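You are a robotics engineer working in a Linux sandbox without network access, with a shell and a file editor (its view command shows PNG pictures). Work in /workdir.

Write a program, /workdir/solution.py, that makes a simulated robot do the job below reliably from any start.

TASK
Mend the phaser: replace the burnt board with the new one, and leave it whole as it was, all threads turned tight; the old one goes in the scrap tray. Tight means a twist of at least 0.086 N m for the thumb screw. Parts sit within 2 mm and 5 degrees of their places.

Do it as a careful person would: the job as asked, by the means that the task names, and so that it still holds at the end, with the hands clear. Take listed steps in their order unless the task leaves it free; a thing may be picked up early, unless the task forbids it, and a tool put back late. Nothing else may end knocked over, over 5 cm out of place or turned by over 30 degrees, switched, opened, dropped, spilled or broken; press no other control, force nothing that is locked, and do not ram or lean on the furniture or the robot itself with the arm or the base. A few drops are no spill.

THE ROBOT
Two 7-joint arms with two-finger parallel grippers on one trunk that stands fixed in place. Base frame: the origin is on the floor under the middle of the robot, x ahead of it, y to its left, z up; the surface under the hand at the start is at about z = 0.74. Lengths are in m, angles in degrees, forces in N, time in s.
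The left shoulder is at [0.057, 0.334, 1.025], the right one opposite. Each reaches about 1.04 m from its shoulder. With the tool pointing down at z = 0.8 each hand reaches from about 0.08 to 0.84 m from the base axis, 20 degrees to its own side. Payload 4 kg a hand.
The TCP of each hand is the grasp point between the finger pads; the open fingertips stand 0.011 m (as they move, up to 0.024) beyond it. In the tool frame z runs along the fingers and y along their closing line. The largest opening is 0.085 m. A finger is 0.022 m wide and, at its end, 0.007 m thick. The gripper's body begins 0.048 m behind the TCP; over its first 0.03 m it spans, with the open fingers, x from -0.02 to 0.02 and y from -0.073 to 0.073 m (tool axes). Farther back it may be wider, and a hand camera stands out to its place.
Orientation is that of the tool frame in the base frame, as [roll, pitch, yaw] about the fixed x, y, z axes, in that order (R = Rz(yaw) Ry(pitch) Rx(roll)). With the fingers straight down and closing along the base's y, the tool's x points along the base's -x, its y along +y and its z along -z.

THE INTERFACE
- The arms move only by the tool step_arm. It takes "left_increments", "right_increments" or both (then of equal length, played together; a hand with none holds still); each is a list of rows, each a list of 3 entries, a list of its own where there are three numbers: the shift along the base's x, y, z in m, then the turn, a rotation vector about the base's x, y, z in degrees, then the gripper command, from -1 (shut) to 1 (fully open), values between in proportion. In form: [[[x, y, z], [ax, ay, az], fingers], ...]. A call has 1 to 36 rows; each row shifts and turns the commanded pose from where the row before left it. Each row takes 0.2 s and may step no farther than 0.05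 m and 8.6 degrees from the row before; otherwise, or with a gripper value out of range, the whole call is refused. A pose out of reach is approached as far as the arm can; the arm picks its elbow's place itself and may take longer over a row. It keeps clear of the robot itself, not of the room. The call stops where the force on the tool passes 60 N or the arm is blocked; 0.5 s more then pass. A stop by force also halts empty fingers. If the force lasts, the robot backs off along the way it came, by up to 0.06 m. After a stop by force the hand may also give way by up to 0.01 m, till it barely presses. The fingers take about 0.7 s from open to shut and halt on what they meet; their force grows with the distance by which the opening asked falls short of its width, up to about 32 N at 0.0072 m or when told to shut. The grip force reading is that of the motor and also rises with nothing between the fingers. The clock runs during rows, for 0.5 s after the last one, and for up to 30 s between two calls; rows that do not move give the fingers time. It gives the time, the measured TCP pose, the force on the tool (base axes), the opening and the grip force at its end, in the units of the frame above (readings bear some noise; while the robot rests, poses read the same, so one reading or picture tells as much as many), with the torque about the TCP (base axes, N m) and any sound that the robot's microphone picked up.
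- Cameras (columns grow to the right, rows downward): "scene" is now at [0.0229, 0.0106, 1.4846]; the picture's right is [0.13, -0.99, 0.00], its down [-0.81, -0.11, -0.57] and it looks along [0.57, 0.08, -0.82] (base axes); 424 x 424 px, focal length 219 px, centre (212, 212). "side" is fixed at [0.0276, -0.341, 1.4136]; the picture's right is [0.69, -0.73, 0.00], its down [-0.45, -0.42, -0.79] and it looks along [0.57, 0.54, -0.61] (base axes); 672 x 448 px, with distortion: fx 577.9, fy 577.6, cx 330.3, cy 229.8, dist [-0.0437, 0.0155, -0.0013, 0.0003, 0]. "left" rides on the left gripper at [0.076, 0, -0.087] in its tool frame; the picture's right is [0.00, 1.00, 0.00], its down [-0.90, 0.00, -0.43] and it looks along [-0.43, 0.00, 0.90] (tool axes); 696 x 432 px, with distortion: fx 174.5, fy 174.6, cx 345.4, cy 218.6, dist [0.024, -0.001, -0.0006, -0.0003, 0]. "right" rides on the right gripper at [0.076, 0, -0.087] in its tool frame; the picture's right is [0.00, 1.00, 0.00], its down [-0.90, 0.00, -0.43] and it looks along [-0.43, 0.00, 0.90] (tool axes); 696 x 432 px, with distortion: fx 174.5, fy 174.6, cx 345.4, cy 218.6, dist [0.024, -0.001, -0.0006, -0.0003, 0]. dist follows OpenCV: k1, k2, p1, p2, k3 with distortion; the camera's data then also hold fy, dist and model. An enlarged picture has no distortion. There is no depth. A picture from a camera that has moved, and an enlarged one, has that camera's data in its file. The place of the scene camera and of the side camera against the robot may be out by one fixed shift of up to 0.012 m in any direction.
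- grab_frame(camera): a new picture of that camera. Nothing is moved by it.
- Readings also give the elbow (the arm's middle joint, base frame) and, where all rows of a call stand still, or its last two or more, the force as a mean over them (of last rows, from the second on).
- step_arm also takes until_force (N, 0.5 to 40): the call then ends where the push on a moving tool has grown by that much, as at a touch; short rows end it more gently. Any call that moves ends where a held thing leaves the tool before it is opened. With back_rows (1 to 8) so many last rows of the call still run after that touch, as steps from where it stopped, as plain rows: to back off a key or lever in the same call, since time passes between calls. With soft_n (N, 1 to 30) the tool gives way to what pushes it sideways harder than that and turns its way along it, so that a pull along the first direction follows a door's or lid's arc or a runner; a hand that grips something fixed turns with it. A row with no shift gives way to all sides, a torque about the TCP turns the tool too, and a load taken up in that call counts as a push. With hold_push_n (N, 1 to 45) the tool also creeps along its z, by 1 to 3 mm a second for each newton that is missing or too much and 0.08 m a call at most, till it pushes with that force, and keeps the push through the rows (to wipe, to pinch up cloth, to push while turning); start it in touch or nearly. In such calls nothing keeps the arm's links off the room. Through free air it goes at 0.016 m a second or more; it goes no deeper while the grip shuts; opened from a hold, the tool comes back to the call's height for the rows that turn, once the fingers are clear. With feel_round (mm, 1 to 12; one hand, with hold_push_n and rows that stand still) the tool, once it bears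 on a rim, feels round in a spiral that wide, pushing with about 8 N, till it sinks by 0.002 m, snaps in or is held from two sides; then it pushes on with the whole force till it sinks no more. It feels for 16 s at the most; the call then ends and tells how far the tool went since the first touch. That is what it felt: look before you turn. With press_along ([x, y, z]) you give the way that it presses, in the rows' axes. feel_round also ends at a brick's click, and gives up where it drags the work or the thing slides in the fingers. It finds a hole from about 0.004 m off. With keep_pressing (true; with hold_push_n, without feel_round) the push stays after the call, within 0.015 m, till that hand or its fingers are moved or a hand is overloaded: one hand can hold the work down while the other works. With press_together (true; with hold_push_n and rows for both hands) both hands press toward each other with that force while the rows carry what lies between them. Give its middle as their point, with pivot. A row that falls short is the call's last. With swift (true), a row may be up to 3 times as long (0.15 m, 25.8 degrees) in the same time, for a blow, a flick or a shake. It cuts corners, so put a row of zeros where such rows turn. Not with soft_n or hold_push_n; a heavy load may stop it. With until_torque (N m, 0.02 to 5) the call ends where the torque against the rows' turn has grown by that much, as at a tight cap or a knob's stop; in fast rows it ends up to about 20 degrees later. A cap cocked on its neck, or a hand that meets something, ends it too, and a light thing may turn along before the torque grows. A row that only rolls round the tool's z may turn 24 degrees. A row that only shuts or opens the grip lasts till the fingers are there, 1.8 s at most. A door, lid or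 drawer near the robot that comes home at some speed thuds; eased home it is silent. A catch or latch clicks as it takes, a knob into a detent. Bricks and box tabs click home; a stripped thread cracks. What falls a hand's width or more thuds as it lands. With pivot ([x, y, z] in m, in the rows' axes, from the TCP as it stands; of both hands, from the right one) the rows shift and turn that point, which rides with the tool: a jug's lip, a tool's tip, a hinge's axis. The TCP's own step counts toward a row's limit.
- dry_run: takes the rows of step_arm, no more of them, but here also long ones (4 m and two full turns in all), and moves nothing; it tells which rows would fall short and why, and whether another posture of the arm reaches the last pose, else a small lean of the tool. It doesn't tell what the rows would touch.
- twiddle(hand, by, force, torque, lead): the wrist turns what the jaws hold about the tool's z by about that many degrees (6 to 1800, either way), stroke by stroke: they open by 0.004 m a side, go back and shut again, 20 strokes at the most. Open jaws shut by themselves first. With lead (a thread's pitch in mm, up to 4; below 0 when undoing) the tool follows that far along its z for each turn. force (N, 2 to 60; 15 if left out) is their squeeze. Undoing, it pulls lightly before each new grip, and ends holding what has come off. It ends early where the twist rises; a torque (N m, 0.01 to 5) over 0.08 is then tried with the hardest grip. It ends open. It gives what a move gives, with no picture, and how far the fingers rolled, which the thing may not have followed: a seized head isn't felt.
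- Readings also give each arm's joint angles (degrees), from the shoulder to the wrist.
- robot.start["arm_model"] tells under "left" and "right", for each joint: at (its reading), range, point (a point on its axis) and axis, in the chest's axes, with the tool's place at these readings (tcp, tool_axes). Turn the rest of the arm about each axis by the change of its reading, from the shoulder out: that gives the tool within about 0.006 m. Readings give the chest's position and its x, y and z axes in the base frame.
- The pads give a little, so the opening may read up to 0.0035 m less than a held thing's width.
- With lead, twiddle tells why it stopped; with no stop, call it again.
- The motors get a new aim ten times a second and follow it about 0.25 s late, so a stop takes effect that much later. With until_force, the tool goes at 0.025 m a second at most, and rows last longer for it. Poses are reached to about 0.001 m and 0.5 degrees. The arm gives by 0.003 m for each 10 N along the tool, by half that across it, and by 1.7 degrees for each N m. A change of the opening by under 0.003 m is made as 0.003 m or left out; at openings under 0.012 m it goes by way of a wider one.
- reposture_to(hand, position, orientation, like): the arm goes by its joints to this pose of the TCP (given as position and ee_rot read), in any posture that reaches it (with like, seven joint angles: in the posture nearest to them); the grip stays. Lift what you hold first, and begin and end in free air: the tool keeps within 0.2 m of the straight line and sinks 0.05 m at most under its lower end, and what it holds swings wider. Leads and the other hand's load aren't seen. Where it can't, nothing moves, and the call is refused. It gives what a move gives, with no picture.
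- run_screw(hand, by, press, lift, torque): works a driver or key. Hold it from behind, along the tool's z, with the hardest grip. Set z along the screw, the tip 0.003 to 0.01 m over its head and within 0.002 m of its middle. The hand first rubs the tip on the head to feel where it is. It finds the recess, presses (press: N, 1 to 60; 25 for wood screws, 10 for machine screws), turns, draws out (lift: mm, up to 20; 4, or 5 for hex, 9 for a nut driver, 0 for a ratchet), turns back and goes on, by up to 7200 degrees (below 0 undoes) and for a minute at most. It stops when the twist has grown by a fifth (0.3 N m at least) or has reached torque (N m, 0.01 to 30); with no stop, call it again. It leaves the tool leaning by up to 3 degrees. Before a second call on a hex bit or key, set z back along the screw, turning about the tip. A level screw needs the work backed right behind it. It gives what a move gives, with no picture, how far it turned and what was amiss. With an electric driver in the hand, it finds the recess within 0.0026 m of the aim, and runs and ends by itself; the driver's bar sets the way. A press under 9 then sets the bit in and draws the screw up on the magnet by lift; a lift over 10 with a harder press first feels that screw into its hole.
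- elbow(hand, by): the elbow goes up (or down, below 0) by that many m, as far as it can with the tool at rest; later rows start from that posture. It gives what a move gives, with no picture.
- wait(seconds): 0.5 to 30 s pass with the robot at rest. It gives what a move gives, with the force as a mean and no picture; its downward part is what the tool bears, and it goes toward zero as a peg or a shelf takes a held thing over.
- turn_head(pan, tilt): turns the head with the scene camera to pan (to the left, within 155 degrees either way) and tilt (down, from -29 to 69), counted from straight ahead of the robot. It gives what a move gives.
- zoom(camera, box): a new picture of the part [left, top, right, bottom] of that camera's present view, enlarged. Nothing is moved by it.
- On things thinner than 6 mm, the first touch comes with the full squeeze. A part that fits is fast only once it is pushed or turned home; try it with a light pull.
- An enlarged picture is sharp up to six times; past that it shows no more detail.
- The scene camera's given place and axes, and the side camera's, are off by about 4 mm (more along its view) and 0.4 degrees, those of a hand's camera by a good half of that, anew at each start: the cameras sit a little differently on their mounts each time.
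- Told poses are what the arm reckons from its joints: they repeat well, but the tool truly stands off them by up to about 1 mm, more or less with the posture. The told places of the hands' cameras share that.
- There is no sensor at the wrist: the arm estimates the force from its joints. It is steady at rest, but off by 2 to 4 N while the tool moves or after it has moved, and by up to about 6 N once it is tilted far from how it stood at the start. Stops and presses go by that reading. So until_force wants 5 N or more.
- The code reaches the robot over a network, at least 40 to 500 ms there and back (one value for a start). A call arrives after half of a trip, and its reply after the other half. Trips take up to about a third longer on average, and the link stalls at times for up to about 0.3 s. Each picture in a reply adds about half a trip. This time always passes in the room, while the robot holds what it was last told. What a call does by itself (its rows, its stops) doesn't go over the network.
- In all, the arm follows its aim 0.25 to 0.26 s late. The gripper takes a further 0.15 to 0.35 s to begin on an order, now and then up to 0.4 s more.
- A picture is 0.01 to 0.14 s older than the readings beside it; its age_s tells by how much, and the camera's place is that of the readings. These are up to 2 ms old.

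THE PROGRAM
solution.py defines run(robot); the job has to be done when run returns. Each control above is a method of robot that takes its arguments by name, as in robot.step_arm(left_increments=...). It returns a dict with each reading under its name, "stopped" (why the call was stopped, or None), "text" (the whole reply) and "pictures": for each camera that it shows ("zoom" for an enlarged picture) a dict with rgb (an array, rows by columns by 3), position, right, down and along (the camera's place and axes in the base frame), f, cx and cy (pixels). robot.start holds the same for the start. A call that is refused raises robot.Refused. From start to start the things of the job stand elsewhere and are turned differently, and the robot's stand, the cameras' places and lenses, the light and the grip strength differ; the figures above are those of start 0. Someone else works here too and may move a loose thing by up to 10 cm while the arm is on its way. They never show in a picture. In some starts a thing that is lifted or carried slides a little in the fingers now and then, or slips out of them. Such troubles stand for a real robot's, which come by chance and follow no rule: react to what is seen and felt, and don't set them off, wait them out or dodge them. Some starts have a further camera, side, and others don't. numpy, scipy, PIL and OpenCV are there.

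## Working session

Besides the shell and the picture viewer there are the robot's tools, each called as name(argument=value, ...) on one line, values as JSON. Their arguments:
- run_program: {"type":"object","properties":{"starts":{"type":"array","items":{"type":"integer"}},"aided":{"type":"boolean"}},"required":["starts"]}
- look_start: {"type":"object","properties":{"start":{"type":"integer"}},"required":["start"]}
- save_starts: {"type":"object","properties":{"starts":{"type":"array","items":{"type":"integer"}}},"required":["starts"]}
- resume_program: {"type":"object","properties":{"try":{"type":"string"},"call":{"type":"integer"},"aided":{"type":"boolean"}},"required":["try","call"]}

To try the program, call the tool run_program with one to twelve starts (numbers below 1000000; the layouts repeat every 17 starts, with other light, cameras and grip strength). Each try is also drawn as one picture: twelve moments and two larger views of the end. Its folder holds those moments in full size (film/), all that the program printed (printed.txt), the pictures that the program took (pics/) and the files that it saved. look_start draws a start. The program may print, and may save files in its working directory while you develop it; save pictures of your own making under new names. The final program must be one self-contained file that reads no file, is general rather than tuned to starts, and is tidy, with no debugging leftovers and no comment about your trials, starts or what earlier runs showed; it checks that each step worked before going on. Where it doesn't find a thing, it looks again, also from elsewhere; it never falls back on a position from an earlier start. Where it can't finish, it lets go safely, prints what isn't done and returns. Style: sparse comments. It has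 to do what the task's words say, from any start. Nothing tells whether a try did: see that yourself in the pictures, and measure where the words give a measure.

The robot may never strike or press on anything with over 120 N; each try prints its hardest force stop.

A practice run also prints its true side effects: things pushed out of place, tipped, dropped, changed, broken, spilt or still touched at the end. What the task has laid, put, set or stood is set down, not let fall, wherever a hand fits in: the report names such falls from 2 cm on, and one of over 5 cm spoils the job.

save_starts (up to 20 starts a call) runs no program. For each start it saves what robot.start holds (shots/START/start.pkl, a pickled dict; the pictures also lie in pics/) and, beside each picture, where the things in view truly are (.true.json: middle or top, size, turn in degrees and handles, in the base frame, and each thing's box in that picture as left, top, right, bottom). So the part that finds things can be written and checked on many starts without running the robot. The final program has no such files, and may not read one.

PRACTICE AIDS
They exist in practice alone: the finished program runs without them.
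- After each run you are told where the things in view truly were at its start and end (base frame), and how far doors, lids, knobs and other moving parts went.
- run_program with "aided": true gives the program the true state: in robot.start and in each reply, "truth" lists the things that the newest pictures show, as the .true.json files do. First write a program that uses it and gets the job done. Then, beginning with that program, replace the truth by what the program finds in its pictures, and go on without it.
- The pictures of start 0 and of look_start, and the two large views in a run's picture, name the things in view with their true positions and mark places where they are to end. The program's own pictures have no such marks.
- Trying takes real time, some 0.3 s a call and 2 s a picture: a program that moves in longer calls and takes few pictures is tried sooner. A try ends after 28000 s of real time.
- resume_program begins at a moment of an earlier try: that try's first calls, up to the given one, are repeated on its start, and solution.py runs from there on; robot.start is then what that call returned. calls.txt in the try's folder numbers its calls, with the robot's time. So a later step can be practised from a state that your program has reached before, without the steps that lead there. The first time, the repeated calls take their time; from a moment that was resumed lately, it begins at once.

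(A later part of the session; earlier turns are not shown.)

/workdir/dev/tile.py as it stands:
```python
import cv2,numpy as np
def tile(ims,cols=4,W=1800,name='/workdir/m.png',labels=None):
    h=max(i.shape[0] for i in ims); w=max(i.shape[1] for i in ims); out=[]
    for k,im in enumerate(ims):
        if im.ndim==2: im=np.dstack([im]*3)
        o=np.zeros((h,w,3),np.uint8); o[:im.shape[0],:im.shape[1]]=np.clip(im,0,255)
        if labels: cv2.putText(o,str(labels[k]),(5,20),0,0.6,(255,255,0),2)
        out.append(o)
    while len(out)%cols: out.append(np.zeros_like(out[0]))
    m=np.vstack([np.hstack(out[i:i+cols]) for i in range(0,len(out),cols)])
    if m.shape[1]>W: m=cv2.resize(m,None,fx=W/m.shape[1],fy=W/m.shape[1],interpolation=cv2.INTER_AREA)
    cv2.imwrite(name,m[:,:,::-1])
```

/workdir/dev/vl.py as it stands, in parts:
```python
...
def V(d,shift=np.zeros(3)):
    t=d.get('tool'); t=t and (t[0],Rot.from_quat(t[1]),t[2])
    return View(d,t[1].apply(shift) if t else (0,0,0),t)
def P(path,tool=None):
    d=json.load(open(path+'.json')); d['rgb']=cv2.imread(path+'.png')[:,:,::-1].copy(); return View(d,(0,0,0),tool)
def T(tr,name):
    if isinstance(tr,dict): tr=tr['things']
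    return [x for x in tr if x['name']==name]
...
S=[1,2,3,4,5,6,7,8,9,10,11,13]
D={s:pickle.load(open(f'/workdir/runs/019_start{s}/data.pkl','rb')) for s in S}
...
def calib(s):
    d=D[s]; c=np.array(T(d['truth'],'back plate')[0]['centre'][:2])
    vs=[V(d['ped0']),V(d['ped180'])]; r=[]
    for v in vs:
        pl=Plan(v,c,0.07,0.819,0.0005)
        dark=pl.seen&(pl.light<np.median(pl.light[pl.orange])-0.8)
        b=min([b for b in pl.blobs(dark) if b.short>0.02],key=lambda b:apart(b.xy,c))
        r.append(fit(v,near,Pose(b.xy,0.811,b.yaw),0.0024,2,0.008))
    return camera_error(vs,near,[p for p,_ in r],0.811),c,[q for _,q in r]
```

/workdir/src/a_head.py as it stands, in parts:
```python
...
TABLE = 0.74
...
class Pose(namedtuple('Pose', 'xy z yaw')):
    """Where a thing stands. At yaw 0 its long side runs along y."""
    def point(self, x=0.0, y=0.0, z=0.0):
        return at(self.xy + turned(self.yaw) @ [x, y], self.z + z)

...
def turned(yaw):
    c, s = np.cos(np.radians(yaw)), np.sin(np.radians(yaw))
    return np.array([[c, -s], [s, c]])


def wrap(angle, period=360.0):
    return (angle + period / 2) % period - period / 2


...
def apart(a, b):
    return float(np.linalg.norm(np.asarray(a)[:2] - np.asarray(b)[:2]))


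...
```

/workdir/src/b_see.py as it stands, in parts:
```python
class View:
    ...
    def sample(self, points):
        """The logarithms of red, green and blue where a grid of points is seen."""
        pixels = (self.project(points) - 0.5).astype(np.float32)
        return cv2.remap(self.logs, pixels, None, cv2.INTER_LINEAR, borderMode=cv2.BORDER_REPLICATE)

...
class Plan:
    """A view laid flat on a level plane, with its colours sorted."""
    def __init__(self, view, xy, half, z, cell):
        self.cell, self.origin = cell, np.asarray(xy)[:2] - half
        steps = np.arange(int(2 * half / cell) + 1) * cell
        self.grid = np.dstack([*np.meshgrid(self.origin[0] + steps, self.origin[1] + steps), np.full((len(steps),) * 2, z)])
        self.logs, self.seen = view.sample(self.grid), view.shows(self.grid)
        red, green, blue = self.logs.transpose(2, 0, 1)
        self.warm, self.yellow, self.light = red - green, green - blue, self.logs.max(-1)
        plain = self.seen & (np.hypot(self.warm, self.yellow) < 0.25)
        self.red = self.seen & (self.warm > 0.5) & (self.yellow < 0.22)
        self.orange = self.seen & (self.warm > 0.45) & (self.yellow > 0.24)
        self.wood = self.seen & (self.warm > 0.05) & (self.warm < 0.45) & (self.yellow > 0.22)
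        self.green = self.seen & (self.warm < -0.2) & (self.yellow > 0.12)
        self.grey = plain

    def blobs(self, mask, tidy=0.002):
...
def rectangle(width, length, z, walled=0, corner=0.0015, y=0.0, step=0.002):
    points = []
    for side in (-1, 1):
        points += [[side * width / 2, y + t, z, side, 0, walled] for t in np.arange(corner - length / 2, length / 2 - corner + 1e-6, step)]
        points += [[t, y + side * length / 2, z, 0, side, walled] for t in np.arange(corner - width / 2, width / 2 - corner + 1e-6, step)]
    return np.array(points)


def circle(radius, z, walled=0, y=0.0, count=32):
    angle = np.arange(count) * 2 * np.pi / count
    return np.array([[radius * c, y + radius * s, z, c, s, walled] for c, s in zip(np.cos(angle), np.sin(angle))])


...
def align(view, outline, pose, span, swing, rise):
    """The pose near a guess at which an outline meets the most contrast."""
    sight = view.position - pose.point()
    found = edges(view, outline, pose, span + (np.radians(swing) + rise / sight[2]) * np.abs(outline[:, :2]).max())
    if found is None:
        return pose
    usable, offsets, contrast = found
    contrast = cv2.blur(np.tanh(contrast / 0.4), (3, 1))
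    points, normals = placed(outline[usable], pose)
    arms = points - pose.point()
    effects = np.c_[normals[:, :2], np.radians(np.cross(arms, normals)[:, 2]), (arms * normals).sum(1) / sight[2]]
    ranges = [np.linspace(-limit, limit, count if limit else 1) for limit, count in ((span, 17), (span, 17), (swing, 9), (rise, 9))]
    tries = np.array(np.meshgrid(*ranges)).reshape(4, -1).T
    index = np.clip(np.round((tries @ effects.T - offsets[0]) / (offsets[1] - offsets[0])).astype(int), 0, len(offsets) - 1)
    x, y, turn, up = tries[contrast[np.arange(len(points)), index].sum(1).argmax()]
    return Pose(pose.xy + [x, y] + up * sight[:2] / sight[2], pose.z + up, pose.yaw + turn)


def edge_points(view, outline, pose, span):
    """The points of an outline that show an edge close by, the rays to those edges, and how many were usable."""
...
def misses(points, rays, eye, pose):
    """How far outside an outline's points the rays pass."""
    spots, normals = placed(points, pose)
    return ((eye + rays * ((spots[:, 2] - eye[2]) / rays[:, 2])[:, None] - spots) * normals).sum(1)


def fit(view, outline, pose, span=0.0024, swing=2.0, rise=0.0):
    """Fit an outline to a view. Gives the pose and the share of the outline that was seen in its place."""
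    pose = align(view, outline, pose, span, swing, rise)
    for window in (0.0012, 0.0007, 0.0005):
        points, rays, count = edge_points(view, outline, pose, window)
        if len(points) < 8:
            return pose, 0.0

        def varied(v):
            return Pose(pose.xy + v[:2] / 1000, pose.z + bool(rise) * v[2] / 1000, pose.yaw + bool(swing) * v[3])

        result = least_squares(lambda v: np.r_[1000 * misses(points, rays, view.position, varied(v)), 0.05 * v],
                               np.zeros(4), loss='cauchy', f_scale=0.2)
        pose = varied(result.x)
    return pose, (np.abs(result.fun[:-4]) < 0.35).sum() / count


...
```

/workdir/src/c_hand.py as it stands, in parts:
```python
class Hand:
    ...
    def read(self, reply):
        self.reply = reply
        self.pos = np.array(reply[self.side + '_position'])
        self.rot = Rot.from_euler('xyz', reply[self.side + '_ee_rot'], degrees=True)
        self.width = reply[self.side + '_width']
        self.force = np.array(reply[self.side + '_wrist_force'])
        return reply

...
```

View /workdir/m.png

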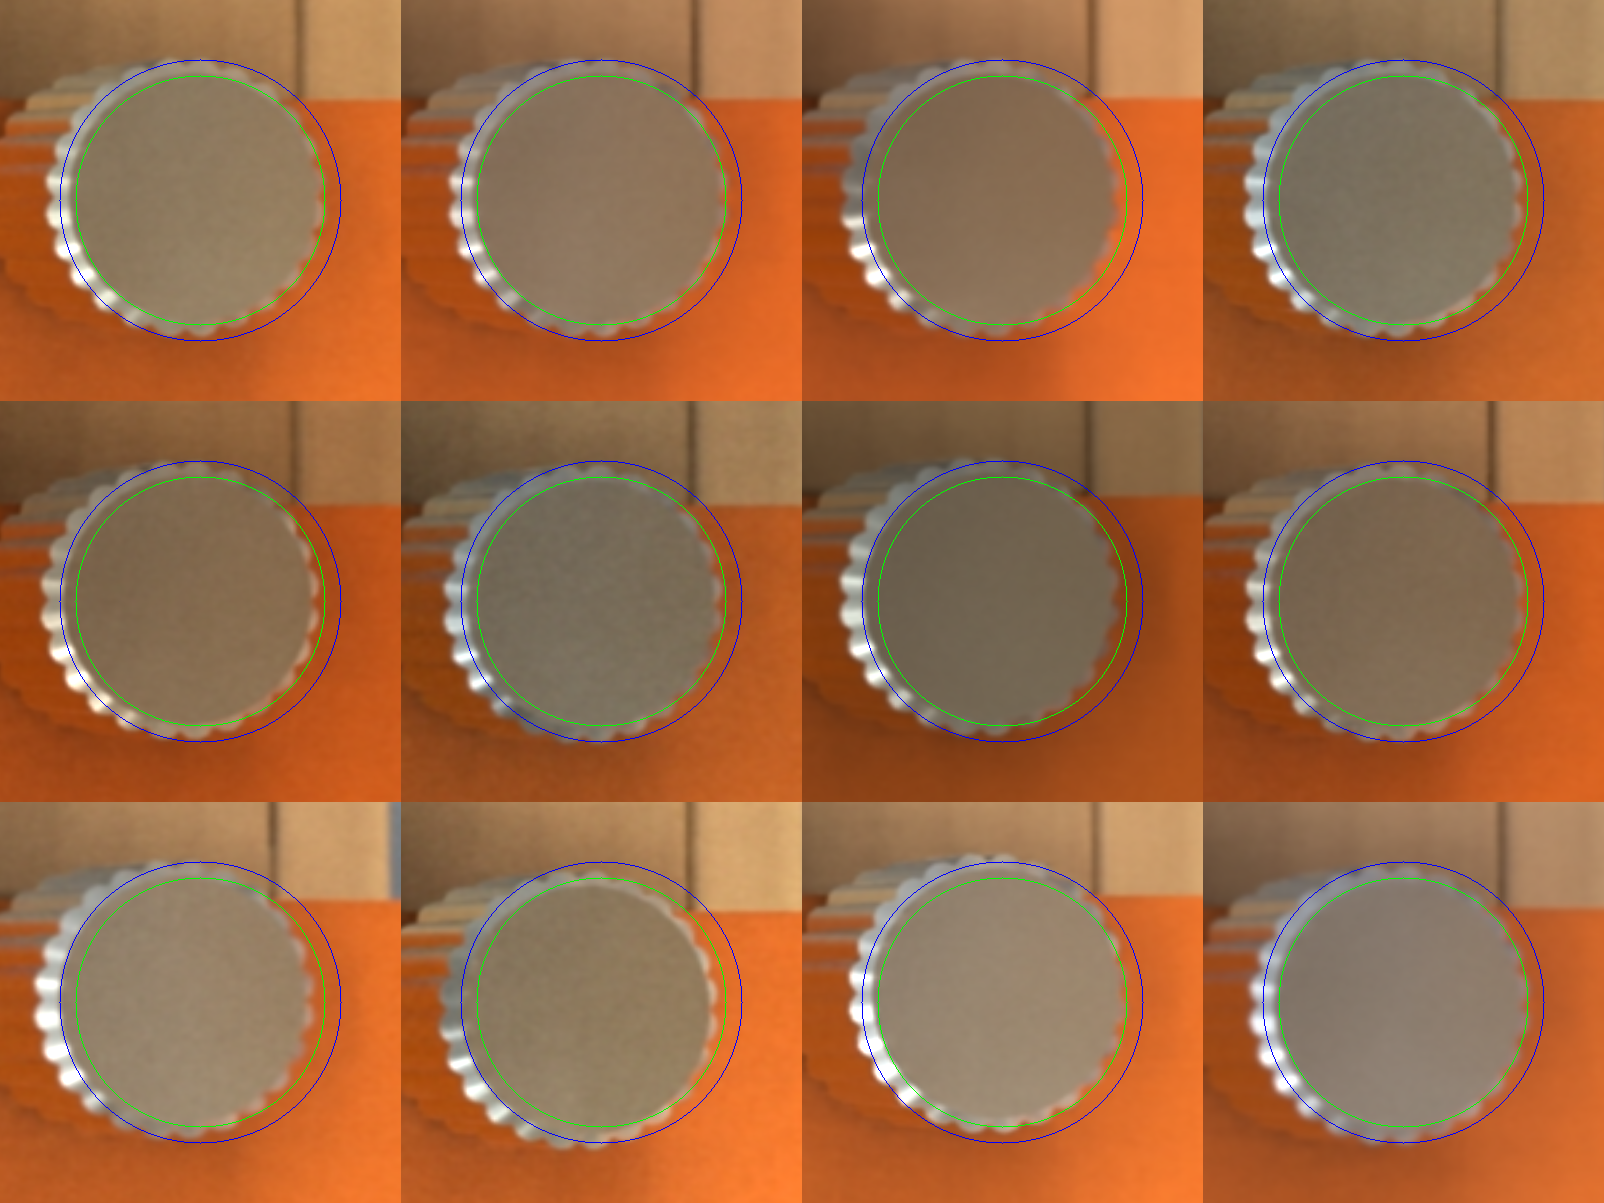

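```bash
cd /workdir && python - <<'E' 2>/dev/null
exec(open('dev/vl.py').read())
rim=np.vstack([rectangle(0.058,0.118,0,0,corner=0.005)])
ims=[]
def grid(im,half,cell):
    im=np.ascontiguousarray(im); n=im.shape[0]
    for k in range(-60,61,10):
        u=int(round((k/1000+half)/cell))
        cv2.line(im,(u,0),(u,n),(0,255,255) if k else (255,0,0),1); cv2.line(im,(0,u),(n,u),(0,255,255) if k else (255,0,0),1)
    return im
for f in ('013_start0/pics/185_zoom','013_start0/pics/188_zoom','010_start0/pics/139_zoom'):
    v=P('runs/'+f); best=None
    for dx in (-.003,0,.003):
      for dy in (-.003,0,.003):
        p,q=fit(v,rim,Pose(np.array([0.55+dx,0.04+dy]),0.8085,0),0.0024,2,0.006)
        if best is None or q>best[1]: best=p,q
    p,q=best; print(f,p,q,v.position)
    v.position=v.position-np.array([*p.xy-[0.55,0.04],p.z-0.8085]); p=Pose(np.array([0.55,0.04]),0.8085,p.yaw)
    for name,O,z in (('inner',rectangle(0.053,0.113,0,0,corner=0.008),0.8085),('holes',np.vstack([circle(0.002,0,0,y,16) for y in(-0.0525,0.0525)]),0.805),
        ('sockets',np.vstack([rectangle(0.016,0.010,0,0,y=-0.022,step=0.001),rectangle(0.024,0.010,0,0,y=0.022,step=0.001)]),0.786),
        ('board',rectangle(0.044,0.058,0,0),0.7885),('cap',circle(0.0085,0,1),0.804)):
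        pp,qq=fit(v,O,Pose(p.xy+[0,0.014*(name in('sockets','board','cap'))],z,p.yaw),0.0016,0,0.005)
        print('   ',name,(pp.xy-p.xy)*1000,round(pp.z,4),round(qq,2))
    pl=Plan(v,p.xy+[0,0.014],0.035,0.787,0.0001)
    ims.append(grid(np.clip((np.exp(pl.logs)-12)*1.3,0,255).astype(np.uint8),0.035,0.0001))
v=P('runs/013_start0/pics/192_zoom'); print(v.position)
pl=Plan(v,[0.582,0.253],0.06,0.764,0.0005); b=max(pl.blobs(pl.red),key=lambda b:b.short); print(b)
p,q=fit(v,rectangle(0.044,0.058,0,0),Pose(b.xy,0.7485,213),0.0024,3,0.006); print(p,q)
pp,qq=fit(v,circle(0.0085,0,0),Pose(b.xy,0.764,213),0.0024,0,0);print(pp,qq)
st=np.arange(701)*0.0001-0.035; X,Y=np.meshgrid(st,st); G=np.dstack([np.dstack([X,Y])@turned(p.yaw).T+p.xy,np.full(X.shape,p.z)])
ims.append(grid(np.clip((np.exp(v.sample(G))-12)*1.3,0,255).astype(np.uint8),0.035,0.0001))
tile(ims,2)
E
```

```text
013_start0/pics/185_zoom Pose(xy=array([0.55, 0.04]), z=np.float64(0.8021045916268486), yaw=np.float64(0.12947696833365474)) 0.9485294117647058 [0.53 0.05 0.95]
    inner [0.6  0.54] 0.8146 0.87
    holes [ 1.78 -0.37] 0.804 0.31
    sockets [ 0.08 14.04] 0.7817 0.51
    board [ 1.97 14.66] 0.7852 0.21
    cap [-0.54 12.36] 0.809 0.0
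013_start0/pics/188_zoom Pose(xy=array([0.55, 0.04]), z=np.float64(0.8022458415813905), yaw=np.float64(0.13085126251981058)) 0.927007299270073 [ 0.53 -0.    0.95]
    inner [ 0.63 -1.75] 0.8146 0.9
    holes [1.78 0.12] 0.8042 0.38
    sockets [-0.47 14.16] 0.7844 0.46
    board [-1.2  12.65] 0.7891 0.18
    cap [ 0.81 12.82] 0.8078 0.0
010_start0/pics/139_zoom Pose(xy=array([0.55, 0.04]), z=np.float64(0.8015170632407), yaw=np.float64(0.02269007317851448)) 0.94375 [0.52 0.04 0.97]
    inner [ 0.15 -0.07] 0.8154 0.89
    holes [1.84 0.1 ] 0.8034 0.0
    sockets [-0.24 11.78] 0.7934 0.17
    board [ 0.19 13.97] 0.7961 0.79
    cap [ 0.05 14.32] 0.8113 0.8
[0.56 0.25 0.92]
Blob(xy=array([0.58, 0.25]), long=0.017, short=0.017, yaw=-90.0, fill=0.8145087235996327)
Pose(xy=array([0.58, 0.25]), z=np.float64(0.7492742111950652), yaw=np.float64(213.38254605231893)) 0.8163265306122449
Pose(xy=array([0.58, 0.25]), z=np.float64(0.764), yaw=np.float64(213.0)) 0.46875
```

View /workdir/m.png

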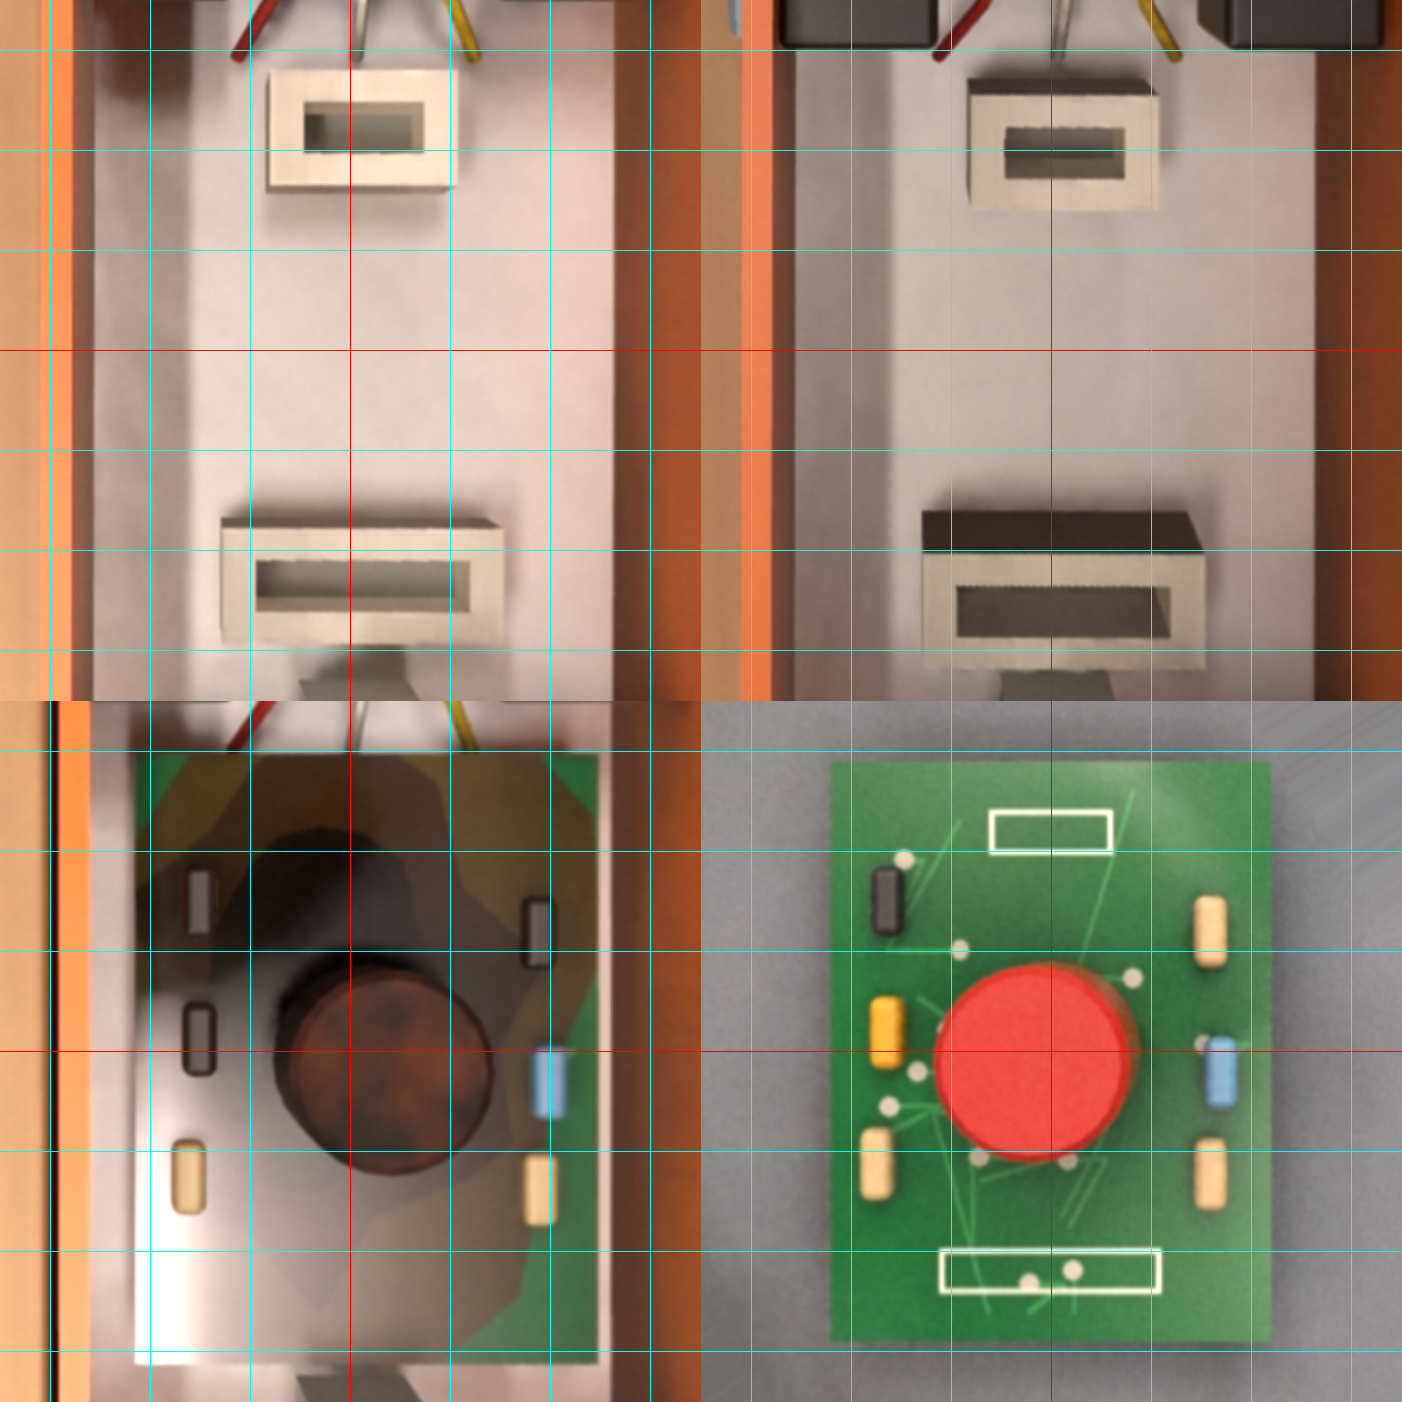

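```bash
cd /workdir && python - <<'E' 2>/dev/null
exec(open('dev/vl.py').read())
rim=np.vstack([rectangle(0.058,0.118,0,0,corner=0.005),rectangle(0.053,0.113,0,0,corner=0.003)])
def resid(v,O,p,groups):
    pts,rays,n=edge_points(v,O,p,0.0007); m=misses(pts,rays,v.position,p)*1000
    return np.array([np.median(m[g(pts)]) for g in groups])
sides=[lambda p:p[:,3]<-.7,lambda p:p[:,3]>.7,lambda p:p[:,4]<-.7,lambda p:p[:,4]>.7]
for f in ('013_start0/pics/185_zoom','013_start0/pics/188_zoom','010_start0/pics/139_zoom'):
    v=P('runs/'+f)
    p,q=fit(v,rim,Pose(np.array([0.55,0.04]),0.8085,0),0.004,2,0.006)
    print(f,(p.xy-[.55,.04])*1000,round(p.z,4),p.yaw,q)
    print('    outer',resid(v,rectangle(0.058,0.118,0,0,corner=0.005),p,sides),'inner',resid(v,rectangle(0.053,0.113,0,0,corner=0.003),p,sides))
    for name,O,z in (('holes',np.vstack([circle(0.0019,0,0,y,16) for y in(-0.0525,0.0525)]),-0.003),
        ('sockets',np.vstack([rectangle(0.0114,0.0048,0,0,y=-0.022,step=0.001,corner=.0008),rectangle(0.0204,0.0048,0,0,y=0.022,step=0.001,corner=.0008)]),-0.02),
        ('board',rectangle(0.044,0.058,0,0),-0.019),('cap',circle(0.0085,0,1),-0.004)):
        pp,qq=fit(v,O,Pose(p.xy+[0,0.014*(name in('sockets','board','cap'))],p.z+z,p.yaw),0.0016,0,0.004)
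        if qq>0.5: print('   ',name,(pp.xy-p.xy)*1000,round(pp.z-p.z,4),round(qq,2),resid(v,O,pp,sides))
v=P('runs/010_start0/pics/135_zoom')
pl=Plan(v,v.position[:2]+[0.03,0],0.1,0.753,0.0005); dark=pl.seen&(pl.light<np.median(pl.light[pl.orange])-0.8)
b=max([b for b in pl.blobs(dark) if b.short<0.04],key=lambda b:b.short); print(b)
p,q=fit(v,rectangle(0.058,0.118,0,0,corner=0.005),Pose(b.xy,0.746,b.yaw),0.003,2,0.006); print(p,q,resid(v,rectangle(0.058,0.118,0,0,corner=0.005),p,sides))
O=np.vstack([circle(0.0025,0,0,y,16) for y in(-0.0525,0.0525)]); print(resid(v,O,p,sides))
O=rectangle(0.034,0.044,0.0085,0,corner=0.003); print(resid(v,O,p,sides), v.position[:2]-p.xy)
SH=pickle.load(open('dev/SH.pkl','rb'))
for s in S[:6]:
    d=D[s]; c=np.array(T(d['truth'],'back plate')[0]['centre'][:2]); v=V(d['ped0'],SH[s]); p,q=fit(v,near,Pose(c,0.811,0))
    print(resid(v,rectangle(0.034,0.044,0.0085,0,corner=0.003),p,sides),resid(v,rectangle(0.034,0.044,0.0,0,corner=0.003),p,sides[:1]), resid(v,near,p,sides))
    v=V(d['blk'],SH[s]);O=rectangle(0.044,0.084,0,0); p,q=fit(v,O,Pose(c+[-0.045,-0.17],0.757,0),rise=0.002); print('      blk',round(p.z,4),resid(v,O,p,sides),resid(v,np.vstack([circle(0.0027,0,0,0.022,16),circle(0.0027,0,0,-0.022,16)]),p,sides))
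E
```

```text
013_start0/pics/185_zoom [1.33 1.3 ] 0.8083 0.13186996397707726 0.8300395256916996
    outer [0.02 0.03 0.09 0.05] inner [-0.04 -0.04 -0.02  0.01]
    holes [-0.02  0.03] -0.0 0.94 [0.08 0.08 0.08 0.08]
    sockets [-0.   14.02] -0.0208 0.8 [0.04 0.04 0.03 0.06]
013_start0/pics/188_zoom [1.11 1.11] 0.8085 0.15141623627945516 0.8443579766536965
    outer [0.02 0.03 0.03  nan] inner [-0.04 -0.03 -0.06 -0.01]
    holes [-0.02  0.02] -0.0002 0.84 [0.1  0.1  0.1  0.09]
    sockets [-0.03 13.98] -0.0208 0.69 [-0.    0.04  0.05  0.03]
010_start0/pics/139_zoom [1.53 1.31] 0.8086 0.022048478090984935 0.7784810126582279
    outer [0.04 0.01 0.03 0.03] inner [-0.05 -0.02 -0.03 -0.04]
    holes [0.03 0.01] -0.0001 0.66 [0.04 0.04 0.05 0.04]
    board [ 0.08 14.03] -0.0194 0.79 [-0.01  0.   -0.01  0.  ]
    cap [-1.36 13.2 ] 0.0032 0.9 [ 0.02 -0.   -0.03  0.  ]
Blob(xy=array([ 0.4, -0.1]), long=0.044, short=0.036000000000000004, yaw=0.0, fill=0.9928768010361017)
Pose(xy=array([ 0.4, -0.1]), z=np.float64(0.7474782173492227), yaw=np.float64(0.0374894723955908)) 0.88125 [ 0.03  0.03 -0.04 -0.03]
[0.03 0.03 0.08 0.09]
[-0.25   nan -0.24 -0.2 ] [-0.08 -0.  ]
[-0.13   nan -0.22 -0.33] [nan] [-0.02 -0.03 -0.12 -0.1 ]
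      blk 0.7572 [ 0.02  0.02 -0.01 -0.02] [-0.13 -0.05 -0.06 -0.12]
[-0.09 -0.55 -0.19 -0.3 ] [-0.68] [-0.09 -0.08 -0.03 -0.  ]
      blk 0.7574 [-0.   -0.01  0.    0.  ] [-0.14 -0.06 -0.05 -0.09]
[ 0.12   nan -0.24 -0.32] [nan] [ 0.01  0.02 -0.09 -0.09]
      blk 0.7574 [ 0.04  0.07 -0.05 -0.05] [-0.12 -0.11 -0.12 -0.09]
[-0.08   nan -0.31 -0.19] [-0.57] [-0.   -0.   -0.03 -0.04]
      blk 0.7574 [ 0.03  0.02 -0.02 -0.01] [-0.1  -0.07 -0.09 -0.06]
[-0.02   nan -0.23 -0.29] [-0.57] [-0.01 -0.01 -0.02 -0.05]
      blk 0.7576 [ 0.02  0.01 -0.01 -0.02] [-0.08 -0.03 -0.07 -0.08]
[-0.07   nan -0.25 -0.23] [nan] [-0.02 -0.03  0.01 -0.01]
      blk 0.7575 [ 0.01  0.01 -0.01 -0.01] [-0.14 -0.09 -0.11 -0.1 ]
```

```bash
cd /workdir && python - <<'E'
s=open('src/b_see.py').read()
s=s.replace('''"""The pose near a guess at which an outline meets the most contrast."""''','''"""The pose near a guess at which an outline meets the most contrast, and that contrast."""''')
s=s.replace('''    if found is None:
        return pose
    usable, offsets, contrast = found
    contrast = cv2.blur''','''    if found is None:
        return pose, 0.0
    usable, offsets, contrast = found
    contrast = cv2.blur''')
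s=s.replace('''    x, y, turn, up = tries[contrast[np.arange(len(points)), index].sum(1).argmax()]
    return Pose(pose.xy + [x, y] + up * sight[:2] / sight[2], pose.z + up, pose.yaw + turn)''','''    scores = contrast[np.arange(len(points)), index].sum(1)
    x, y, turn, up = tries[scores.argmax()]
    return Pose(pose.xy + [x, y] + up * sight[:2] / sight[2], pose.z + up, pose.yaw + turn), scores.max()''')
s=s.replace("pose = align(view, outline, pose, span, swing, rise)\n","pose = align(view, outline, pose, span, swing, rise)[0]\n")
s=s.replace('''        plain = self.seen & (np.hypot(self.warm, self.yellow) < 0.25)
''','').replace("self.grey = plain","self.grey = self.seen & (np.hypot(self.warm, self.yellow) < 0.3)")
open('src/b_see.py','w').write(s)
E
cat > src/b_things.py <<'E'


# Heights are those of the pedal's rim, the plate's top, a board's top face and a screw head's underside.
RIM = TABLE + 0.0685
PLATE_ON, PLATE_DOWN = RIM + 0.003, TABLE + 0.0065
BOARD_IN, BOARD_DOWN = RIM - 0.0194, TABLE + 0.0085
BLOCK_TOP, TRAY_FLOOR = TABLE + 0.018, TABLE + 0.004
SCREW_AT, SOCKETS_AT, PLUG_AT, PARKED_AT = 0.0525, 0.014, 0.022, 0.022
SHANK, PITCH = 0.009, 0.0007

PAD = rectangle(0.0337, 0.0435, 0.0085, corner=0.003)
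LID = rectangle(0.058, 0.118, 0, corner=0.005, step=0.003)
PLATE_HOLES = [circle(0.00255, 0, y=side * SCREW_AT, count=16) for side in (-1, 1)]
CLOSED = np.vstack([LID[np.abs(LID[:, 0]) > 0.013], PAD[PAD[:, 3] == 0]])
CASE = np.vstack([LID, rectangle(0.053, 0.113, 0, corner=0.003, step=0.003),
                  *(circle(0.002, 0, y=side * SCREW_AT, count=16) for side in (-1, 1))])
SOCKETS = np.vstack([rectangle(0.0205, 0.0049, -0.0208, corner=0.0008, y=SOCKETS_AT + PLUG_AT, step=0.001),
                     rectangle(0.0115, 0.0049, -0.0208, corner=0.0008, y=SOCKETS_AT - PLUG_AT, step=0.001)])
BOARD = rectangle(0.044, 0.058, 0, step=0.0015)
HEAD = circle(0.0082, 0.0122, count=48)
BLOCK_HOLES = [circle(0.0026, 0, y=side * PARKED_AT, count=16) for side in (-1, 1)]


def spot_plates(plan):
    if not plan.orange.any():
        return []
    dark = plan.seen & ~plan.orange & (plan.light < np.median(plan.light[plan.orange]) - 0.6)
    found = []
    for pad in plan.blobs(dark, 0.006):
        if 0.034 < pad.long < 0.06 and 0.026 < pad.short < 0.052 and pad.fill > 0.7:
            ends = [min(plan.share(plan.orange, pad.xy + turned(pad.yaw + turn) @ [0, side * 0.038], 0, 0.008)
                        for side in (-1, 1)) for turn in (0, 90)]
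            if max(ends) > 0.4:
                found.append(pad._replace(yaw=wrap(pad.yaw + 90 * np.argmax(ends), 180)))
    return found


def spot_pedals(plan):
    return [pad for pad in spot_plates(plan) if plan.share(plan.wood, pad.xy, 0.06, 0.1) > 0.15]


def spot_blocks(plan):
    return [b for b in plan.blobs(plan.wood, 0.004) if 0.076 < b.long < 0.098 and 0.03 < b.short < 0.068 and b.fill > 0.55]


def spot_trays(plan):
    return [b for b in plan.blobs(plan.red, 0.004) if 0.1 < b.long < 0.16 and 0.06 < b.short < 0.14]


def spot_new_boards(plan):
    return [cap for cap in plan.blobs(plan.red, 0.004) if 0.011 < cap.short and cap.long < 0.036
            and plan.share(plan.green, cap.xy, 0.013, 0.024) > 0.12]


def spot_burnt_boards(plan):
    dark = plan.seen & ~plan.red & (plan.light < np.median(plan.light[plan.seen]) - 0.5)
    return [b for b in plan.blobs(dark, 0.006) if 0.014 < b.short and b.long < 0.08
            and plan.share(plan.orange, b.xy, 0.026, 0.036) < 0.4 and plan.share(plan.green, b.xy, 0, 0.024) < 0.4]


# level: how far above the thing's height its spotted part lies; half: how much of the table a close look takes in
Thing = namedtuple('Thing', 'name outline spot level half')
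PEDAL = Thing('pedal', CLOSED, spot_pedals, 0.007, 0.08)
PLATE = Thing('back plate', np.vstack([LID, PAD[PAD[:, 3] == 0], *PLATE_HOLES]), spot_plates, 0.007, 0.08)
BLOCK = Thing('screw block', rectangle(0.044, 0.084, 0), spot_blocks, -0.004, 0.07)
TRAY = Thing('scrap tray', None, spot_trays, 0.012, 0.2)
NEW_BOARD = Thing('new board', BOARD, spot_new_boards, 0.01, 0.07)
BURNT_BOARD = Thing('burnt board', BOARD, spot_burnt_boards, 0.003, 0.07)


def spot(view, thing, guess, within):
    """The rough pose of the thing that lies nearest to a guess, or None."""
    cell = max(0.0006, np.linalg.norm(guess.point() - view.position) / view.focal[0] * 0.7)
    found = thing.spot(Plan(view, guess.xy, within + 0.08, guess.z + thing.level, cell))
    blob = min((b for b in found if apart(b.xy, guess.xy) < within), key=lambda b: apart(b.xy, guess.xy), default=None)
    return blob and Pose(blob.xy, guess.z, guess.yaw + wrap(blob.yaw - guess.yaw, 180))


def measure(view, thing, guess, rise):
    """The exact pose of a thing in a close view, or None."""
    rough = spot(view, thing, guess, 0.04)
    if rough is None:
        return None
    if thing.outline is BOARD:
        span = 0.004 if thing is NEW_BOARD else 0.012
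        rough = max((align(view, BOARD, rough._replace(yaw=yaw), span, 4, 0) for yaw in range(-90, 90, 9)), key=lambda r: r[1])[0]
    pose, share = fit(view, thing.outline, rough, 0.003, 2, rise)
    return pose if share > 0.55 else None


def long_end(view, board):
    """The board's pose with y toward the long one of its two white plug marks, or None if they can't be told apart."""
    def marked(pose):
        lines = [(side * x, PLUG_AT + y, 0, 1) for side in (-1, 1) for x in (0.008, 0.009, 0.01) for y in (-0.0021, 0.0021)]
        lines += [(side * x, end * PLUG_AT + y, 1, 0) for side in (-1, 1) for x, end in ((0.011, 1), (0.006, -1))
                  for y in (-0.001, 0, 0.001)]
        across = np.array([-0.001, 0.001, -0.0003, 0, 0.0003])
        red = view.sample(np.array([[pose.point(x + t * dx, y + t * dy) for t in across] for x, y, dx, dy in lines]))[..., 0]
        return np.clip(red[:, 2:].max(1) - red[:, :2].max(1), 0, 0.3).mean()

    flipped = board._replace(yaw=wrap(board.yaw + 180))
    lead = marked(board) - marked(flipped)
    return None if abs(lead) < 0.06 else board if lead > 0 else flipped
E
python - <<'E' 2>&1 | grep -v -i warn
exec(open('dev/vl.py').read())
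import time
def err(p,t): return 'NONE' if p is None else '%5.1f %5.1f y%4.0f'%(*(p.xy-np.array(t['centre'][:2]))*1000,wrap(p.yaw-t['yaw']-90,180))
for s in S:
    d=D[s]; tr=d['truth']; out=[]; t0=time.time()
    for key in ('scenez',):
        v=V(d[key])
        for th,name,z in ((PEDAL,'back plate',PLATE_ON),(BLOCK,'screw block',BLOCK_TOP),(TRAY,'scrap tray',TRAY_FLOOR),(NEW_BOARD,'new board',BOARD_DOWN)):
            n=len(th.spot(Plan(v,[0.55,0],0.5,z+th.level,0.0015)))
            g=Pose(np.array([0.4,0.0]) if th is PEDAL else np.array(T(tr,'back plate')[0]['centre'][:2]),z,0)
            out.append(err(spot(v,th,g,0.42),T(tr,name)[0])+' n%d'%n)
    print(s,' | '.join(out),round(time.time()-t0,1))
SH=pickle.load(open('dev/SH.pkl','rb'))
for s in S:
    d=D[s]; tr=d['truth']; out=[]; t0=time.time()
    for key,th,name,z in (('ped_w',PEDAL,'back plate',PLATE_ON),('ped0',PEDAL,'back plate',PLATE_ON),('ped180',PEDAL,'back plate',PLATE_ON),('blk_w',BLOCK,'screw block',BLOCK_TOP),('blk',BLOCK,'screw block',BLOCK_TOP),('tray',TRAY,'scrap tray',TRAY_FLOOR)):
        t=T(tr,name)[0]; g=Pose(np.array(t['centre'][:2])+0.005,z,0); v=V(d[key])
        out.append(err(spot(v,th,g,0.12) if key[-1] in 'wy' else measure(v,th,g,0.008),t))
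    print(s,' | '.join(out),round(time.time()-t0,1))
tile([D[s]['scenez']['rgb'] for s in (2,6,9,13)],4)
E
```

```text
Traceback (most recent call last):
  File "<stdin>", line 11, in <module>
IndexError: list index out of range
```

View /workdir/m.png

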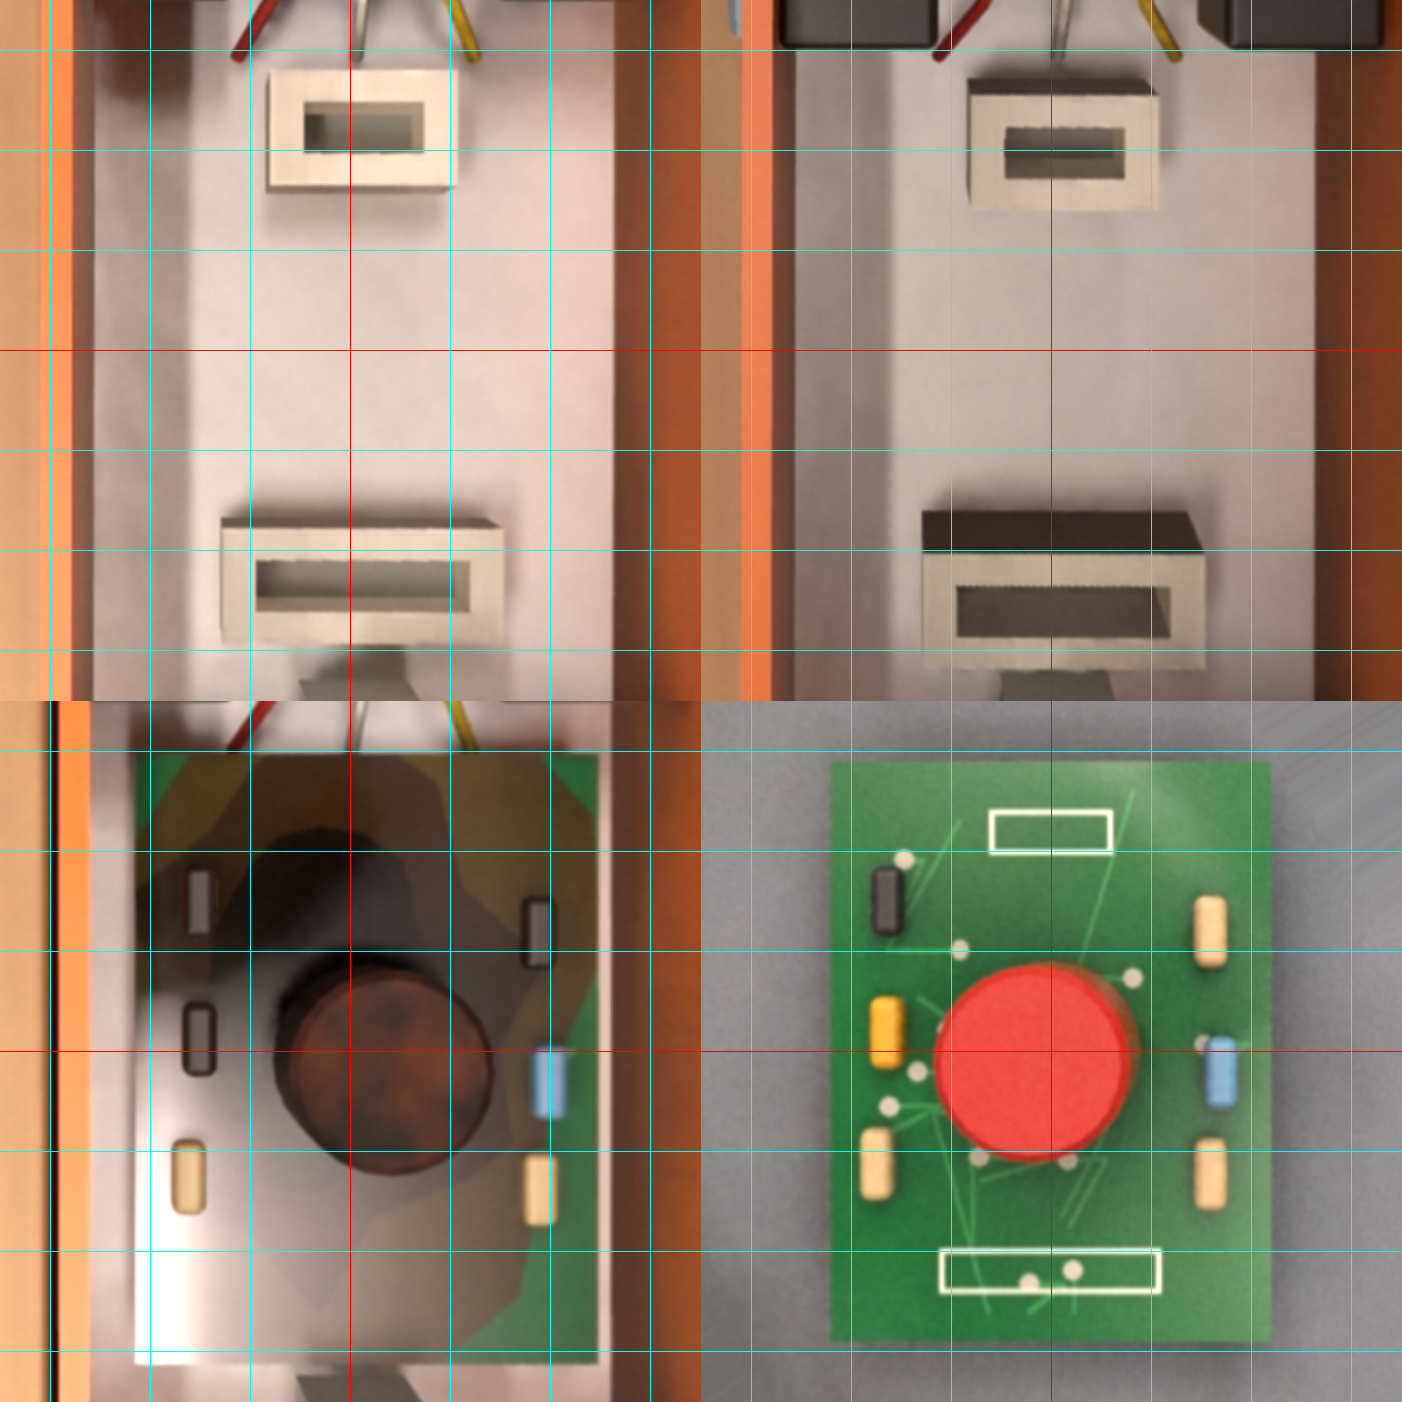

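```bash
cd /workdir && cat > dev/t1.py <<'E'
exec(open('dev/vl.py').read())
import time
def TT(tr,name):
    t=T(tr,name)
    if t: return t[0]
    c=np.array(T(tr,'back plate')[0]['centre'])
    return dict(centre=c+{'scrap tray':[.062,-.183,0],'screw block':[-.045,-.17,0]}[name],yaw=-90)
def err(p,t): return 'NONE' if p is None else '%5.1f %5.1f y%4.0f'%(*(p.xy-np.array(t['centre'][:2]))*1000,wrap(p.yaw-t['yaw']-90,180))
for s in S:
    d=D[s]; tr=d['truth']; out=[]; t0=time.time()
    for key in ('scenez',):
        v=V(d[key])
        for th,name,z in ((PEDAL,'back plate',PLATE_ON),(BLOCK,'screw block',BLOCK_TOP),(TRAY,'scrap tray',TRAY_FLOOR),(NEW_BOARD,'new board',BOARD_DOWN)):
            n=len(th.spot(Plan(v,[0.55,0],0.5,z+th.level,0.0015)))
            g=Pose(np.array([0.4,0.0]) if th is PEDAL else np.array(T(tr,'back plate')[0]['centre'][:2]),z,0)
            out.append(err(spot(v,th,g,0.42),TT(tr,name))+' n%d'%n)
    print(s,' | '.join(out),round(time.time()-t0,1))
SH=pickle.load(open('dev/SH.pkl','rb'))
for s in S:
    d=D[s]; tr=d['truth']; out=[]; t0=time.time()
    for key,th,name,z in (('ped_w',PEDAL,'back plate',PLATE_ON),('ped0',PEDAL,'back plate',PLATE_ON),('ped180',PEDAL,'back plate',PLATE_ON),('blk_w',BLOCK,'screw block',BLOCK_TOP),('blk',BLOCK,'screw block',BLOCK_TOP),('tray',TRAY,'scrap tray',TRAY_FLOOR)):
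        t=TT(tr,name); g=Pose(np.array(t['centre'][:2])+0.005,z,0); v=V(d[key])
        out.append(err(spot(v,th,g,0.12) if key[-1] in 'wy' else measure(v,th,g,0.008),t))
    print(s,' | '.join(out),round(time.time()-t0,1))
tile([D[s]['scenez']['rgb'] for s in (2,6,9,13)],4)
E
python dev/t1.py 2>&1 | grep -v -i warn
```

```text
1 -13.3   0.4 y   0 n1 | -14.1   1.4 y   0 n1 | -14.3   0.4 y   0 n1 | NONE n0 1.3
2  -9.1  -9.4 y   0 n1 |  -9.0  -9.4 y   0 n1 |  -8.3 -10.3 y   0 n1 |  -6.8  -9.8 y  45 n1 1.3
3  -7.6  -3.1 y   0 n1 |  -6.9  -0.5 y   0 n2 |  -7.3  -0.1 y   0 n1 |  -6.1  -7.0 y   8 n0 1.2
4 -15.8  -8.7 y   0 n1 | -15.7  -8.1 y   0 n2 | -17.8  -8.6 y   0 n1 | -11.4 -10.4 y  40 n1 1.2
5 -11.8  13.1 y   0 n2 | -10.7  13.2 y   0 n1 | -11.7  14.6 y   0 n1 |  -9.2  11.3 y -34 n2 1.3
6 -11.2   3.3 y   0 n1 | -12.0   5.7 y   0 n1 | -13.8   5.4 y   0 n1 |  -7.1   4.4 y  76 n1 1.3
7   5.6  -4.5 y   0 n1 |   6.3  -4.4 y   0 n2 |   6.6  -3.9 y   0 n1 |   8.2  -5.7 y  18 n1 1.3
8  -1.2  -3.7 y   0 n2 |   0.1  -3.1 y   0 n2 |  -2.0  -2.8 y   0 n1 |   1.9  -6.0 y  86 n1 1.4
9  13.8  -0.5 y   0 n1 |  12.4  -0.5 y   0 n1 |  12.9  -1.7 y  -1 n1 | NONE n0 1.0
10  -0.9   2.8 y   0 n1 |  -1.4   6.4 y   0 n2 |  -2.9   6.0 y   0 n1 | NONE n0 1.2
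11  -1.4   3.8 y   0 n1 |  -0.3   4.5 y   0 n1 |   0.1   3.8 y   0 n1 |   1.0   2.1 y -72 n1 1.3
13  -2.5  -2.3 y   0 n1 |  -5.0  -2.2 y   0 n1 |  -2.7  -2.7 y   0 n1 |  -0.5  -2.0 y  31 n1 1.2
1 NONE |  -1.1   0.6 y  -0 |   2.0  -0.3 y   0 |  -0.5   0.4 y   0 |  -1.3   0.8 y  -0 |   0.3   0.6 y   0 1.4
2 NONE |  -1.8   1.3 y   0 |   1.5   0.2 y   0 |  -1.2   1.4 y   0 |  -2.0   1.2 y   0 |   0.0   1.5 y   0 1.3
3 NONE |   2.8   1.5 y  -0 |  -2.9  -1.0 y   0 |   1.8   2.2 y   0 |   3.0   1.9 y  -0 |   3.6   1.5 y   0 1.4
4 NONE |  -1.6   1.1 y   0 | NONE |  -1.3   0.5 y   0 |  -1.7   0.5 y   0 |  -0.3   0.3 y   0 1.3
5 NONE |  -2.5  -1.0 y   0 |   3.0   1.1 y   0 |  -0.8  -1.2 y   0 |  -2.3  -1.1 y   0 |  -4.2   3.0 y   0 1.6
6 NONE |   0.5  -0.5 y   0 | NONE |   0.5  -0.4 y   0 |   0.3  -0.4 y   0 |   2.1  -0.3 y   0 1.5
7 NONE |   1.2   2.7 y  -0 |  -0.7  -3.0 y  -0 |   0.7   2.9 y   0 |   1.0   2.8 y  -0 |   1.5   2.4 y   0 1.6
8 NONE |  -0.8   1.4 y   0 |  -1.1  -0.4 y   0 |   0.4   1.3 y   0 |  -0.8   1.3 y   0 |   1.8   1.5 y   0 1.5
9 NONE |   1.8   2.0 y   0 |  -3.2  -2.0 y  -0 |   3.2   1.4 y   0 |   1.7   1.6 y  -0 |   4.2   2.4 y   0 1.5
10 NONE |  -0.3  -1.2 y  -0 | NONE |   0.1  -2.6 y   0 |  -0.7  -1.3 y  -0 |   0.6  -0.9 y   0 1.5
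11 NONE |  -0.7   1.6 y   0 |   1.8  -0.6 y   0 |  -0.4   1.3 y   0 |  -0.8   1.6 y   0 |   0.6   1.5 y   0 1.5
13 NONE |   1.7   0.0 y   0 | NONE |  -0.8  -0.4 y   0 |   1.2  -0.4 y   0 |   0.6  -0.6 y   0 1.5
```

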